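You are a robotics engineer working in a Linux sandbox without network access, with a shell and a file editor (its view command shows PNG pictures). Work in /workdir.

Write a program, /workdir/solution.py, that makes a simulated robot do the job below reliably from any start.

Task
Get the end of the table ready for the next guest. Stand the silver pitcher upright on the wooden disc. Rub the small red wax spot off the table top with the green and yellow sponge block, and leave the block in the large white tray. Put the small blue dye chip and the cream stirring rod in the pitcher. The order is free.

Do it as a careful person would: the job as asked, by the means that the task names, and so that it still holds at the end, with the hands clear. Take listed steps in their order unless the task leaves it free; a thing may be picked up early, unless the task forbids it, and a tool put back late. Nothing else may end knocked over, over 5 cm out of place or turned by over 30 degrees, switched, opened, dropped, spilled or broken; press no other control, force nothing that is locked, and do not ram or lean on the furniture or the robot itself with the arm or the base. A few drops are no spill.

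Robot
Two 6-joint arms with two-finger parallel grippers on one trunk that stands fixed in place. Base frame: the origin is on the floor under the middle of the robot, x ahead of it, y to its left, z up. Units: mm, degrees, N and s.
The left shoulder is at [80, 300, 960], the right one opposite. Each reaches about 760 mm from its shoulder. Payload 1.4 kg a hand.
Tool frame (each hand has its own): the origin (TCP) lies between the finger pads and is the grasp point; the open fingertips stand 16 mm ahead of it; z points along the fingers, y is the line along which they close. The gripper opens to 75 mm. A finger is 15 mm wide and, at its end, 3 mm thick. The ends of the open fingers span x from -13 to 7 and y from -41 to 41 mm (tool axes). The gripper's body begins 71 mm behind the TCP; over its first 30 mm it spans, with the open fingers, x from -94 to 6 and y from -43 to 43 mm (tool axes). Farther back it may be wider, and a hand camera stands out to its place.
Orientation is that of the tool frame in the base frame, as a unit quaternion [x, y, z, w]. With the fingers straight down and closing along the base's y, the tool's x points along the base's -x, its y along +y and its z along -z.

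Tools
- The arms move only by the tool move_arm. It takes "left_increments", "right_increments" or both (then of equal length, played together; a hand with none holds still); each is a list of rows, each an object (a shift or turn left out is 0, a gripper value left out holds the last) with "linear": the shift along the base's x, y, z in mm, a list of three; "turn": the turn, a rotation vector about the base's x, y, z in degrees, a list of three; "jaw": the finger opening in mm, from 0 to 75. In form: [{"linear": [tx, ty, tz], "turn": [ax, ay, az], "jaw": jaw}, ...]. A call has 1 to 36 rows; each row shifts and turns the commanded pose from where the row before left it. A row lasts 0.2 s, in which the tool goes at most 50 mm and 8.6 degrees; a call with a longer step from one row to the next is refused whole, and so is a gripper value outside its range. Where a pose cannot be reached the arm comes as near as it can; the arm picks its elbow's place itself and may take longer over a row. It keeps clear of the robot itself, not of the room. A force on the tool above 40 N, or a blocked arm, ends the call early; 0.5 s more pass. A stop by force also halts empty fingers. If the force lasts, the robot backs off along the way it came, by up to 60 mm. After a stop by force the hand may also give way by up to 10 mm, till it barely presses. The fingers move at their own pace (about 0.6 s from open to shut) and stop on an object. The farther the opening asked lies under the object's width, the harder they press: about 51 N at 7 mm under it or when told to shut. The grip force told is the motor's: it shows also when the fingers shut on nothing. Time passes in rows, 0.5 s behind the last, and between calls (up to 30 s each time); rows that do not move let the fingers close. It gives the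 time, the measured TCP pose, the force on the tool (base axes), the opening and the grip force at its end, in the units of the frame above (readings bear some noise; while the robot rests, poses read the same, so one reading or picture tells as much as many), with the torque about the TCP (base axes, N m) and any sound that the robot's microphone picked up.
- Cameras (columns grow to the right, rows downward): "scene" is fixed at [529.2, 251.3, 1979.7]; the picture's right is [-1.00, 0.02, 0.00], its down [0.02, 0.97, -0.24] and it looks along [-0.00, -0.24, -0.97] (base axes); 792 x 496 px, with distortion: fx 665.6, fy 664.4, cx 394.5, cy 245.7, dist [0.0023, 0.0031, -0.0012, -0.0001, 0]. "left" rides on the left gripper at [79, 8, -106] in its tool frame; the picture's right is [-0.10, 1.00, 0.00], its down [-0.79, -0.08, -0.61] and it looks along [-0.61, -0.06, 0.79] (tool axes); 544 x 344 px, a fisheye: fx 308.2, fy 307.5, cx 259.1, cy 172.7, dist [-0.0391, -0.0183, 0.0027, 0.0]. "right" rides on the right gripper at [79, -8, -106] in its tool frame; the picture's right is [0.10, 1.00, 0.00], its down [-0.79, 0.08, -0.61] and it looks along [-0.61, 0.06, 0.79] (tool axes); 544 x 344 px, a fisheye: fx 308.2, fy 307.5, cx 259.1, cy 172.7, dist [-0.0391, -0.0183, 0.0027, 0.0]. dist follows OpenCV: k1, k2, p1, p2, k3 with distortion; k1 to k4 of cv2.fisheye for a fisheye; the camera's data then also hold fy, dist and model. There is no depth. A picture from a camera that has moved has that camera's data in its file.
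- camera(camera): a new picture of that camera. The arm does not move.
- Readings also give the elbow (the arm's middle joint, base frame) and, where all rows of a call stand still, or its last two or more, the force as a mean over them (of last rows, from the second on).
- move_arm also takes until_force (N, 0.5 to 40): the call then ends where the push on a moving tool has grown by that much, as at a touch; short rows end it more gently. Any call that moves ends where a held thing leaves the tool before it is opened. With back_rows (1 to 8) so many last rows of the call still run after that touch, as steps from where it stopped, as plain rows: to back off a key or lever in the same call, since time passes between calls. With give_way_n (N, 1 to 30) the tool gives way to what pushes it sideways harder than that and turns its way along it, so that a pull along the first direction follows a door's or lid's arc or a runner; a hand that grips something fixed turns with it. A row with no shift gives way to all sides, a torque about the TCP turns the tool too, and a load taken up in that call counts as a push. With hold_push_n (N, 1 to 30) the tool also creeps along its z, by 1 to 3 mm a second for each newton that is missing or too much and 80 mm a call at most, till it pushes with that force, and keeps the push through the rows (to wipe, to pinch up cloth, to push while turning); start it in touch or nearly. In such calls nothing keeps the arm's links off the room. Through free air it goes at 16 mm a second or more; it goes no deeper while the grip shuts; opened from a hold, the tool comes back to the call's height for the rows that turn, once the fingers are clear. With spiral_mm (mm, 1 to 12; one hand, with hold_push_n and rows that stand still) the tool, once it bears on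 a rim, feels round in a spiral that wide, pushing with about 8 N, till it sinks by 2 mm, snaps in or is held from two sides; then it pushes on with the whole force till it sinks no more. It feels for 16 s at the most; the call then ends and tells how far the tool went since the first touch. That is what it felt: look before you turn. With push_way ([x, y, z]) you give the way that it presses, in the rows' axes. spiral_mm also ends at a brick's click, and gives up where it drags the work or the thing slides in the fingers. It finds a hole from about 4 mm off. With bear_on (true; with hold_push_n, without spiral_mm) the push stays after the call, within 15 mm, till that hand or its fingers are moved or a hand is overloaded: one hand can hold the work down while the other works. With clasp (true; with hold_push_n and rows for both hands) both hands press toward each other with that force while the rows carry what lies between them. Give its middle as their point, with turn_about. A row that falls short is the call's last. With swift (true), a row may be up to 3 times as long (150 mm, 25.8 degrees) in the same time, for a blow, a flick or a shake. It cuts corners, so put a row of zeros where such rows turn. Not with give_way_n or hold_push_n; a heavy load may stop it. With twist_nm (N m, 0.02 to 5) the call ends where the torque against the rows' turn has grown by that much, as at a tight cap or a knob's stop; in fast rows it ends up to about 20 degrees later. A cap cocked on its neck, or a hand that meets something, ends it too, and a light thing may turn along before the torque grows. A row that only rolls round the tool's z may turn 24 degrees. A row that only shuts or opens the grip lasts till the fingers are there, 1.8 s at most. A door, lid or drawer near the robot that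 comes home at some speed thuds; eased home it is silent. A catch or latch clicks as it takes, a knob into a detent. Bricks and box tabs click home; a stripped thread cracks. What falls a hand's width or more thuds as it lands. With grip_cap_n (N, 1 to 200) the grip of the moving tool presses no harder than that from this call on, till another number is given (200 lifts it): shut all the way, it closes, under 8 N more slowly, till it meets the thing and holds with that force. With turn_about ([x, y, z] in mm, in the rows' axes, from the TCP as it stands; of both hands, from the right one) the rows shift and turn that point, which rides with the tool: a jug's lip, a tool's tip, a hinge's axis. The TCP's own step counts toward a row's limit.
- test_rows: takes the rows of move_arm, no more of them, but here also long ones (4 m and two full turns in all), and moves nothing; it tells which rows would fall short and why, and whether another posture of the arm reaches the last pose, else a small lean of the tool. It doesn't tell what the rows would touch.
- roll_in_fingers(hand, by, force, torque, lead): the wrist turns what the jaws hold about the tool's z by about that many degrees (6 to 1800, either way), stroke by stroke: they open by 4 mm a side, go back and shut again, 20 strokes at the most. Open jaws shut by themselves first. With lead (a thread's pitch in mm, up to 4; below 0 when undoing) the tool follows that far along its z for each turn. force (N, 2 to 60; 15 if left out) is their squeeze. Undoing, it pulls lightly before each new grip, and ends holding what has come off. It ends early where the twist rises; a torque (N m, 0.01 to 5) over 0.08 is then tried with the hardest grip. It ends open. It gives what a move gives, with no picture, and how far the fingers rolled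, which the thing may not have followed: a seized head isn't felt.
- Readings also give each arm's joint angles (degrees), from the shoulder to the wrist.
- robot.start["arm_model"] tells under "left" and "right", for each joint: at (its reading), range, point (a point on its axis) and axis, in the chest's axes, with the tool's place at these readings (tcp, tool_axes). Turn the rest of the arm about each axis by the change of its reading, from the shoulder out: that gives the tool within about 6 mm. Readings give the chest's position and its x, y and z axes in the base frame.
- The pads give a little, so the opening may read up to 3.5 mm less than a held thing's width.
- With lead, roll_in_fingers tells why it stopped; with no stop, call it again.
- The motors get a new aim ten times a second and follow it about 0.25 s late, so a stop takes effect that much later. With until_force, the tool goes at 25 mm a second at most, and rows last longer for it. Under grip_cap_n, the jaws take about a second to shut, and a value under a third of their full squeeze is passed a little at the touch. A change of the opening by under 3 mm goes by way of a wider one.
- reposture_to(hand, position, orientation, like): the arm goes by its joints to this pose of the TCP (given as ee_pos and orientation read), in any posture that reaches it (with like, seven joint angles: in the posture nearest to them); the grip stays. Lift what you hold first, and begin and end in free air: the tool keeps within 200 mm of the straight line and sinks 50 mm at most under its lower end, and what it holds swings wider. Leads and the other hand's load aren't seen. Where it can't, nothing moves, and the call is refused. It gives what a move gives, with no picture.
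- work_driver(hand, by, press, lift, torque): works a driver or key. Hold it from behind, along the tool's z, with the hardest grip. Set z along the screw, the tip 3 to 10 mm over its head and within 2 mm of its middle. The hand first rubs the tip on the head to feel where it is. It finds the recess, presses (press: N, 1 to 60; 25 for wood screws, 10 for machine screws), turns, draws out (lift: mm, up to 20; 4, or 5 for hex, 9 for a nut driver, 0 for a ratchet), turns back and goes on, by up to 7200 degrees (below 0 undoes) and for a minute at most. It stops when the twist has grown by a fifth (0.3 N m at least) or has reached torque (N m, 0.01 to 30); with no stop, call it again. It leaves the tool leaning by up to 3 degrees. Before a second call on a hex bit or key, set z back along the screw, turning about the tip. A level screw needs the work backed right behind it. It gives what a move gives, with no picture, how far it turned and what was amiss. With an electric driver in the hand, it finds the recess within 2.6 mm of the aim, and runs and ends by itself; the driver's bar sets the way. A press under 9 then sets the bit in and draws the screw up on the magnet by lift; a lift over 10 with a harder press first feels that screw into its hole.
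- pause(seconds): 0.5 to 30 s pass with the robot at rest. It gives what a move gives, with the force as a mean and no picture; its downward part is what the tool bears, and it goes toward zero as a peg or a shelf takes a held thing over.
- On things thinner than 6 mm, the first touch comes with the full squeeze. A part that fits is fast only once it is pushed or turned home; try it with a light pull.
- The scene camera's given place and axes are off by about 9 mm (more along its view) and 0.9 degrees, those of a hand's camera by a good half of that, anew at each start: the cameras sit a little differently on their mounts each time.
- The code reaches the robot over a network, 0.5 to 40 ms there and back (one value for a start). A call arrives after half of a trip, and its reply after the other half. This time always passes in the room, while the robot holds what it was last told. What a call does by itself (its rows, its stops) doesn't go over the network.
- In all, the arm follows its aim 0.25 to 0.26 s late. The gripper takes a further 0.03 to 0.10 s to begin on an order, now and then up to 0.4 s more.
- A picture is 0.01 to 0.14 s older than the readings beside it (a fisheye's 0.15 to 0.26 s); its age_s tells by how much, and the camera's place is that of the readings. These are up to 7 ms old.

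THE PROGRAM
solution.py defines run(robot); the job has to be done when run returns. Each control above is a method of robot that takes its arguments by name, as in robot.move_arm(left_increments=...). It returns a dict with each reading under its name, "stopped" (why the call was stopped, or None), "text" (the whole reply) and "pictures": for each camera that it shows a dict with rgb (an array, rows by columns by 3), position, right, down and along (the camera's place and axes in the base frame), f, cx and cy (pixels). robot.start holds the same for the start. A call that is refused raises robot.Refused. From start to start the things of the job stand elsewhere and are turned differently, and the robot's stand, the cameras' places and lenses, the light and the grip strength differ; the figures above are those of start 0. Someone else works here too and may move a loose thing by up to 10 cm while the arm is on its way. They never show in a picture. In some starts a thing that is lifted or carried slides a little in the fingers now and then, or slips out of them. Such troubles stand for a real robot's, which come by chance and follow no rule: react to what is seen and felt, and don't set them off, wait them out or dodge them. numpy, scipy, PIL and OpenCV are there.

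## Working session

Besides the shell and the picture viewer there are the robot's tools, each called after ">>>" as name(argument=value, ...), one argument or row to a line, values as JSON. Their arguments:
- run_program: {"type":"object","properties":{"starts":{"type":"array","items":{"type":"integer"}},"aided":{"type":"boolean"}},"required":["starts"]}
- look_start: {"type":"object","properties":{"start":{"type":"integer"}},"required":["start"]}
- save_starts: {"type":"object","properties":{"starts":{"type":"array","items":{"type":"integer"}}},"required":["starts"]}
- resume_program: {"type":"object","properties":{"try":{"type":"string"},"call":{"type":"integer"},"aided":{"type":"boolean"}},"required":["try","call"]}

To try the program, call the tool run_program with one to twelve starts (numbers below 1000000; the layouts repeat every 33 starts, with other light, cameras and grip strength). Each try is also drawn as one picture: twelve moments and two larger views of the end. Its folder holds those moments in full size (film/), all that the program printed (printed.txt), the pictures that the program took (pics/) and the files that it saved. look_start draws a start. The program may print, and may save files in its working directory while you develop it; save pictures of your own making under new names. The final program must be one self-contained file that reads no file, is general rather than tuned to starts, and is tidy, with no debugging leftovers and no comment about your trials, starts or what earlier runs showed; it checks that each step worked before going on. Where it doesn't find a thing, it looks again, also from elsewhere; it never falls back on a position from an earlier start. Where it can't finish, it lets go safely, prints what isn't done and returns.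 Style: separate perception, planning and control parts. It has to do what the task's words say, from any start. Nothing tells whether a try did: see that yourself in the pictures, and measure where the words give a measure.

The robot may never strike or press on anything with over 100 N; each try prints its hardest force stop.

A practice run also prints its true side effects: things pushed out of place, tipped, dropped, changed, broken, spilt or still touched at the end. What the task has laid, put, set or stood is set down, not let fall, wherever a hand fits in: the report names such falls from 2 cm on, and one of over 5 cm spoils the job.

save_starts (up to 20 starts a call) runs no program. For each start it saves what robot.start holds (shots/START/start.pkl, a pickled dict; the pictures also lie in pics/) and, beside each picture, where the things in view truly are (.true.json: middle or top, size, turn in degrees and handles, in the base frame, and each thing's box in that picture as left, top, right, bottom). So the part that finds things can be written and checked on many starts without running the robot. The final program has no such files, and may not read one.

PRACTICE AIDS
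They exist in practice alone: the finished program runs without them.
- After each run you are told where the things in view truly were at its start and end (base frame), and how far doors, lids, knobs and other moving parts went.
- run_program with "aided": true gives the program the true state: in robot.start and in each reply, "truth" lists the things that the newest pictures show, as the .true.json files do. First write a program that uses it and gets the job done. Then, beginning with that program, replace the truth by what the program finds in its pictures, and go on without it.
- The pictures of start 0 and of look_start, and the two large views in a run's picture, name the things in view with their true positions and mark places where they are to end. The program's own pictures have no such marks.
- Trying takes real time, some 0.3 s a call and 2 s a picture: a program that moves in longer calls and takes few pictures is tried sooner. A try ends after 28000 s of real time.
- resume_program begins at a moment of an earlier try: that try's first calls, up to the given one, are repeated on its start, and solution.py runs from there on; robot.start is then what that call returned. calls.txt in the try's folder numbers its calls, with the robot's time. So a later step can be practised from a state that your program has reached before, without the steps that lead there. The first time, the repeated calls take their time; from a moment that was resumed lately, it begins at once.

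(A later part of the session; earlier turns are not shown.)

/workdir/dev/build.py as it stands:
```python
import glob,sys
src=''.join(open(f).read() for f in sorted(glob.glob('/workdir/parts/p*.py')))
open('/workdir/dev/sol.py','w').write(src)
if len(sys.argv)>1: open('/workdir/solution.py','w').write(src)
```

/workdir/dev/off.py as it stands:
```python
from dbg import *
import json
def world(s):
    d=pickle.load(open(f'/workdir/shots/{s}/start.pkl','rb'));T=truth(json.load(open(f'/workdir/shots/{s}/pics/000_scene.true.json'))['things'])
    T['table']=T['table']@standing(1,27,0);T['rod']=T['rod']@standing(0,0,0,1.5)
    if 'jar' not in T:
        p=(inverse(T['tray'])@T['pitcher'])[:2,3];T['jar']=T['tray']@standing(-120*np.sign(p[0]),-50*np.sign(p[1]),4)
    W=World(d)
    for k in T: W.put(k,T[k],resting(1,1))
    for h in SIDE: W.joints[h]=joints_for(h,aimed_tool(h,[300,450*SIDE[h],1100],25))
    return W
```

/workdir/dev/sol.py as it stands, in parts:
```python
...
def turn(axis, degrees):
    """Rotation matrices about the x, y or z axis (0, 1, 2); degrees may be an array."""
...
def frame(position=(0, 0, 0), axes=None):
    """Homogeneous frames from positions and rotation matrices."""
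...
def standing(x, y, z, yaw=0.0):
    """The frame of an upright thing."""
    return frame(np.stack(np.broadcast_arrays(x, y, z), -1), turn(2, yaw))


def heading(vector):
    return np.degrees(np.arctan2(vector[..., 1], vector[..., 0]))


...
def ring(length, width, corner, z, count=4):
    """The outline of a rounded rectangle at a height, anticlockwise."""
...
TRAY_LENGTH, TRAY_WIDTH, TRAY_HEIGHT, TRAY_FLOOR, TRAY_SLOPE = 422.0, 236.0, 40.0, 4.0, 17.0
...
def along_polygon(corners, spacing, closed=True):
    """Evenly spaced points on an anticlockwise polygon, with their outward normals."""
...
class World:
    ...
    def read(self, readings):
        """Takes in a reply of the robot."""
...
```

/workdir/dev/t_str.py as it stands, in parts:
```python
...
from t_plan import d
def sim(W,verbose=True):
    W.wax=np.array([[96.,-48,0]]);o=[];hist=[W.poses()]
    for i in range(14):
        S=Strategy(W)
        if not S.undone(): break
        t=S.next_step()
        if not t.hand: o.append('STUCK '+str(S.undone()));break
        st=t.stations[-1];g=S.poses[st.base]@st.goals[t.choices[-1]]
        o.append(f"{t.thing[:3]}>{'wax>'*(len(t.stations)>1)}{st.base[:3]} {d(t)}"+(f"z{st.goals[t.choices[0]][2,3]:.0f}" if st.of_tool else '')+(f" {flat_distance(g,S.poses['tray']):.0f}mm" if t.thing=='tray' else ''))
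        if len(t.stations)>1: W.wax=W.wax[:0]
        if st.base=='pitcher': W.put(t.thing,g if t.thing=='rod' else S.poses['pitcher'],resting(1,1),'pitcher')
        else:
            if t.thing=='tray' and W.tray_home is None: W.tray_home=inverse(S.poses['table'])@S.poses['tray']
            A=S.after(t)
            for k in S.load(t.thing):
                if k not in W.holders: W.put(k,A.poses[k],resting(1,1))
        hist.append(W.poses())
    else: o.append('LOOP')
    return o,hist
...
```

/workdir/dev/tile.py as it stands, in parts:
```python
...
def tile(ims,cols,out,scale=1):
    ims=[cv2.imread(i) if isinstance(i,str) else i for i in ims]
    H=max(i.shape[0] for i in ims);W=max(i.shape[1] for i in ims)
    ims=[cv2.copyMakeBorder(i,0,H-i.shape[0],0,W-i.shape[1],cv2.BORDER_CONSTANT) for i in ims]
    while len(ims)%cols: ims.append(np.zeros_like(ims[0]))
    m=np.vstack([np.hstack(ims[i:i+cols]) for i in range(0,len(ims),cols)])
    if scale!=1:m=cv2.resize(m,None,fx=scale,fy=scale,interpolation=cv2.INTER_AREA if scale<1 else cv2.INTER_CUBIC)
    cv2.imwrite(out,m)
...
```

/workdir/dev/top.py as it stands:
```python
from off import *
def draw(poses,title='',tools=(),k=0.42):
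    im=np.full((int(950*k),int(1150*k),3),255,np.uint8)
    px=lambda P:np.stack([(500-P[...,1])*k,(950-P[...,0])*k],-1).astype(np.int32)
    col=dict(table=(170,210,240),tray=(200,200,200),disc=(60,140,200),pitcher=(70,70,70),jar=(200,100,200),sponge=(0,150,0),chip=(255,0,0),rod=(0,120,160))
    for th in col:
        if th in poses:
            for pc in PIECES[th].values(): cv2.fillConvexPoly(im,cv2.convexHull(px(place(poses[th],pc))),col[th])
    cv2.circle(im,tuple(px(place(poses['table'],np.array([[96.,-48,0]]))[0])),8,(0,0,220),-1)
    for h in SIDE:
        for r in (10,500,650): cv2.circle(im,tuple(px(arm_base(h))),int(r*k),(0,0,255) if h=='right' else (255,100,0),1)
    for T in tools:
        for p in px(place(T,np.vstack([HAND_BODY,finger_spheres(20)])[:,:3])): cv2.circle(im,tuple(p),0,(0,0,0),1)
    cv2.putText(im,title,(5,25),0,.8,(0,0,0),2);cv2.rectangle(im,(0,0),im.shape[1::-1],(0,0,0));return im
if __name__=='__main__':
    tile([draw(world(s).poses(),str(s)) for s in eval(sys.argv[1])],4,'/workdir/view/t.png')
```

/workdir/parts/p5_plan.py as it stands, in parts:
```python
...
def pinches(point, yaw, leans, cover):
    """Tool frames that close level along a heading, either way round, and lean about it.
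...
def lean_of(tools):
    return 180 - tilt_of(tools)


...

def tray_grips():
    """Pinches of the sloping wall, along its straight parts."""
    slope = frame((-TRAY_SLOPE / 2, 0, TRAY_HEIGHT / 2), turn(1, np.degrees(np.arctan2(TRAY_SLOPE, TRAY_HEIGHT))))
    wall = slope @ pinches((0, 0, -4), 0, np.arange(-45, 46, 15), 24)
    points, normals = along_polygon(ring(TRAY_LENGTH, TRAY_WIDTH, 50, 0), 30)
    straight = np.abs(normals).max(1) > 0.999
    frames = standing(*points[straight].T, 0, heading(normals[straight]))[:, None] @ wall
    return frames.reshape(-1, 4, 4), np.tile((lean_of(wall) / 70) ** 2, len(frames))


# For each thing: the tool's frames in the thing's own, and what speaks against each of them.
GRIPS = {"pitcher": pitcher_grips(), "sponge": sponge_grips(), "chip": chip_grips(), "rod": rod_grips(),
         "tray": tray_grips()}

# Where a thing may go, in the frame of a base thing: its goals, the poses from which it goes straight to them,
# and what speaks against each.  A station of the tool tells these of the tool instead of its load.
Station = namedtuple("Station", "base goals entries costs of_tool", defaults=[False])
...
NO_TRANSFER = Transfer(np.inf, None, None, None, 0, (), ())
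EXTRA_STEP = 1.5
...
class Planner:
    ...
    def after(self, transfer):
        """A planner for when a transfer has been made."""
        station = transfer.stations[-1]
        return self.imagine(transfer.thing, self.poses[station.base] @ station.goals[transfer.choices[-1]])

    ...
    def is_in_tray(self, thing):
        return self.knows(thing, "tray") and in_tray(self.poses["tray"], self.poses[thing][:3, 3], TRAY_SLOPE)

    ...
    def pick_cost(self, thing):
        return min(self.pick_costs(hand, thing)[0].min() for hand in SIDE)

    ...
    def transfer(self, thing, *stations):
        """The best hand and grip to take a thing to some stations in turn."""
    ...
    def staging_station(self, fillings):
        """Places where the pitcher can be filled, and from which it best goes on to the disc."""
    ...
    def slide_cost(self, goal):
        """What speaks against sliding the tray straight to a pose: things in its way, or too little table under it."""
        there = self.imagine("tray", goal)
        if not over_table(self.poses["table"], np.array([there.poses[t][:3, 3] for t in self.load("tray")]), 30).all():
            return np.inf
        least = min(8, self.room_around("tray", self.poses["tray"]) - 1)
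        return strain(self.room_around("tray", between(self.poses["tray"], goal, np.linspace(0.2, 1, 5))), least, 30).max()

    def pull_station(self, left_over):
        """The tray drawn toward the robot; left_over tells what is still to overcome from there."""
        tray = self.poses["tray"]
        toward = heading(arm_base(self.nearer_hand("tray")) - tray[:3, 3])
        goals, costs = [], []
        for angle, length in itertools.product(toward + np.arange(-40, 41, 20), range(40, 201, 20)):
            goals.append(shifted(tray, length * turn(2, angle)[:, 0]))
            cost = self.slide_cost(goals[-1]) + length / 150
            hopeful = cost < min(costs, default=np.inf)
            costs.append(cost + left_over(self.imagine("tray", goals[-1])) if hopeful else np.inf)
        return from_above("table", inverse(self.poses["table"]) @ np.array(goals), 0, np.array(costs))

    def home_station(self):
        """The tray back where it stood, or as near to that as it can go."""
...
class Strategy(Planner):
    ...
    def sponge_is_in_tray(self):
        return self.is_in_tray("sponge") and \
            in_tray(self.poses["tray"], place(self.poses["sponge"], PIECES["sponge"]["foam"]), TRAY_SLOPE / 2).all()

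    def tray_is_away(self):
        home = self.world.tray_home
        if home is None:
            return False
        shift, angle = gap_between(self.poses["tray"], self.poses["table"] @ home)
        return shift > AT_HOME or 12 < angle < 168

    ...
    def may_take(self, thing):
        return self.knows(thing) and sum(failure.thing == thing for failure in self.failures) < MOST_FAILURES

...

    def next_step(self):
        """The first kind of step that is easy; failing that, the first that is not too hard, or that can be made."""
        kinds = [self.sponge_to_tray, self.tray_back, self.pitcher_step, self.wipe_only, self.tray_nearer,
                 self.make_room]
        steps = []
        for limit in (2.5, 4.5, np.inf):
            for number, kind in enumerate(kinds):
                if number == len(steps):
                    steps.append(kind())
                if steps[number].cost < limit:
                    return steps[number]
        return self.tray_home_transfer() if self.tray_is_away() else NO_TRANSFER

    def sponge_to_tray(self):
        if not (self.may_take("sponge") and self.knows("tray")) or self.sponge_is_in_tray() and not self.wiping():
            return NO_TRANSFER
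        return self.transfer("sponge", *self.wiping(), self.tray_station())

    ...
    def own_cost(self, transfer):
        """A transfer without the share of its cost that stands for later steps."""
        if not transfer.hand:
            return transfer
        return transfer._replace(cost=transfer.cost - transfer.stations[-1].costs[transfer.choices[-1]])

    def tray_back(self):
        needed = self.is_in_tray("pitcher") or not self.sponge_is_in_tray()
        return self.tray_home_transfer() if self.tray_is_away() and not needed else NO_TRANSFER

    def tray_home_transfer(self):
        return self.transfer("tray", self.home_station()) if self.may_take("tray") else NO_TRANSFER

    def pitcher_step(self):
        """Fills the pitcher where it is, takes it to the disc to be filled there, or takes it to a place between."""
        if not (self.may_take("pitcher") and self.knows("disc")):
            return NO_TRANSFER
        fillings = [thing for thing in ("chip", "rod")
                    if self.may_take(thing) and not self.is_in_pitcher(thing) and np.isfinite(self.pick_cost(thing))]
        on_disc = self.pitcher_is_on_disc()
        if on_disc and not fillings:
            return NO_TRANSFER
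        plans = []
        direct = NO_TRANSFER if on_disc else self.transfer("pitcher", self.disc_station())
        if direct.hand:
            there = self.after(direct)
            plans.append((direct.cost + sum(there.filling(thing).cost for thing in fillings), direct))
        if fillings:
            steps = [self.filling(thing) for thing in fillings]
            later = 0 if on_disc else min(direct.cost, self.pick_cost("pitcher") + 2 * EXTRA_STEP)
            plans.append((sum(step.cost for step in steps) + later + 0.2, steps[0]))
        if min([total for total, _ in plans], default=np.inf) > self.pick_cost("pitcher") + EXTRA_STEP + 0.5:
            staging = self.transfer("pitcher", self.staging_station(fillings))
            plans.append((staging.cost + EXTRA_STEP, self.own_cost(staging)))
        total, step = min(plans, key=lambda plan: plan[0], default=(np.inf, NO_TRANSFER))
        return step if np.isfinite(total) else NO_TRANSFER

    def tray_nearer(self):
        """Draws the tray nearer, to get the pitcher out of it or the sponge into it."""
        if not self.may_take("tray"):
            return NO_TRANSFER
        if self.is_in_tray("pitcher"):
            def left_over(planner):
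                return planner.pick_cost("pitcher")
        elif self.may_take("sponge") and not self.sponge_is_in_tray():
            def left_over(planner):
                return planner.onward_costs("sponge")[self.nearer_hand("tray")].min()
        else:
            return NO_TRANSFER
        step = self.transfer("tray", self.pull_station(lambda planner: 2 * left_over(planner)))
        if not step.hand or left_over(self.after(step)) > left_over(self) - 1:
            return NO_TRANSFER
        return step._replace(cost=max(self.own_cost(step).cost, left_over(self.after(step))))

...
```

```bash
cd /workdir; pkill -f t_str.py; python3 - <<'E'
p='parts/p5_plan.py';s=open(p).read()
def rep(a,b):
    global s
    assert s.count(a)==1,(a,s.count(a));s=s.replace(a,b)
a=s.index("def tray_grips():");b=s.index("# For each thing: the tool's frames")
s=s[:a]+'''def tray_grips():
    """Pinches of the sloping wall along its straight parts; to reach farther, the fingers may slope more than it."""
    walls, costs = [], []
    for more in (0, 8, 16, 24):
        slope = turn(1, np.degrees(np.arctan2(TRAY_SLOPE, TRAY_HEIGHT)) + more)
        walls.append(frame((-TRAY_SLOPE / 3, 0, TRAY_HEIGHT - 13), slope) @ pinches((0, 0, -10), 0, np.arange(-45, 46, 15), 23))
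        costs.append((lean_of(walls[-1]) / 70) ** 2 + (more / 20) ** 2)
    points, normals = along_polygon(ring(TRAY_LENGTH, TRAY_WIDTH, 50, 0), 30)
    straight = np.abs(normals).max(1) > 0.999
    points, normals = points[straight], normals[straight]
    off_middle = np.abs(points[:, 0] * normals[:, 1] - points[:, 1] * normals[:, 0])
    frames = standing(*points.T, 0, heading(normals))[:, None] @ np.vstack(walls)
    return frames.reshape(-1, 4, 4), (np.concatenate(costs) + (off_middle[:, None] / 200) ** 2).ravel()


'''+s[b:]
rep("cost = self.slide_cost(goals[-1]) + length / 150","cost = self.slide_cost(goals[-1]) + length / 100")
a=s.index("    def next_step(self):");b=s.index("    def sponge_to_tray(self):")
s=s[:a]+'''    def next_step(self):
        """The first kind of step that is easy; the harder they all are, the more roundabout kinds are weighed."""
        kinds = [self.sponge_to_tray, self.tray_back, self.pitcher_step, self.wipe_only, self.tray_nearer,
                 self.make_room]
        steps = []
        for limit, count in ((2.0, 3), (3.2, 5), (5.5, 5), (np.inf, 6)):
            for number, kind in enumerate(kinds[:count]):
                if number == len(steps):
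                    steps.append(kind())
                if steps[number].cost < limit:
                    return steps[number]
        return NO_TRANSFER

'''+s[b:]
rep('''        if min([total for total, _ in plans], default=np.inf) > self.pick_cost("pitcher") + EXTRA_STEP + 0.5:
            staging = self.transfer("pitcher", self.staging_station(fillings))
            plans.append((staging.cost + EXTRA_STEP, self.own_cost(staging)))
''','''        detour = EXTRA_STEP * (1 + on_disc)
        if min([total for total, _ in plans], default=np.inf) > self.pick_cost("pitcher") + detour + 0.8:
            staging = self.transfer("pitcher", self.staging_station(fillings))
            plans.append((staging.cost + detour, self.own_cost(staging)))
''')
rep('''        step = self.transfer("tray", self.pull_station(lambda planner: 2 * left_over(planner)))
        if not step.hand or left_over(self.after(step)) > left_over(self) - 1:
''','''        step = self.transfer("tray", self.pull_station(lambda planner: 1.5 * left_over(planner)))
        if not step.hand or left_over(self.after(step)) > left_over(self) - 1:
''')
rep('''    def tray_back(self):
        needed = self.is_in_tray("pitcher") or not self.sponge_is_in_tray()
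        return self.tray_home_transfer() if self.tray_is_away() and not needed else NO_TRANSFER

    def tray_home_transfer(self):
        return self.transfer("tray", self.home_station()) if self.may_take("tray") else NO_TRANSFER
''','''    def tray_back(self, last=False):
        """Slides the tray back once it is no longer needed near, or as the last thing to be done."""
        needed = self.is_in_tray("pitcher") or not self.sponge_is_in_tray()
        if not (self.tray_is_away() and self.may_take("tray")) or needed and not last:
            return NO_TRANSFER
        return self.transfer("tray", self.home_station())
''')
open(p,'w').write(s)
E
python3 dev/build.py; cat > dev/t_vis.py <<'E'
from t_str import *
from top import draw
ims=[]
for s in eval(sys.argv[1]):
    t0=time.process_time();o,h=sim(world(s),n=int(sys.argv[2]));print(s,' | '.join(o),f'{time.process_time()-t0:.0f}s',flush=True)
    ims+=[draw(p,f'{s}.{i}') for i,p in enumerate(h) if i]
tile(ims,4,'/workdir/view/t.png')
E
sed -i 's/def sim(W,verbose=True):/def sim(W,n=14):/; s/for i in range(14):/for i in range(n):/' dev/t_str.py; cd dev; OMP_NUM_THREADS=1 timeout 560 python3 t_str.py "[7,8]" > /tmp/a.txt & OMP_NUM_THREADS=1 timeout 560 python3 t_vis.py "[4,19,21,16]" 3; wait; cat /tmp/a.txt
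```

```text
4 spo>wax>tra 2.1r/45 | tra>tab 0.3r/27 120mm | pit>tab 1.2r/54+10 | LOOP 17s
19 pit>tab 0.4r/48+10 | chi>pit 4.7l/45z68 | rod>pit 0.6l/24 | LOOP 41s
21 pit>tab 2.0r/60+10 | chi>pit 0.8l/30z61 | rod>pit 0.5l/27 | LOOP 19s
16 spo>wax>tra 0.5r/20 | pit>tab 0.3r/48+10 | chi>pit 5.0l/50z61 | LOOP 13s
7 pit>tab 0.5r/55+10H | chi>pit 1.2l/36z68 | pit>dis 0.0l/48 | rod>pit 0.5l/27 | spo>wax>tab 0.4r/20 | tra>tab 1.0r/41 160mm | spo>tra 1.0r/38 | tra>tab 1.0r/41 160mm 95s
8 pit>dis 0.0r/48H | chi>pit 0.9r/22z68 | rod>pit 0.5l/24 | spo>wax>tra 2.6r/45 9s
```

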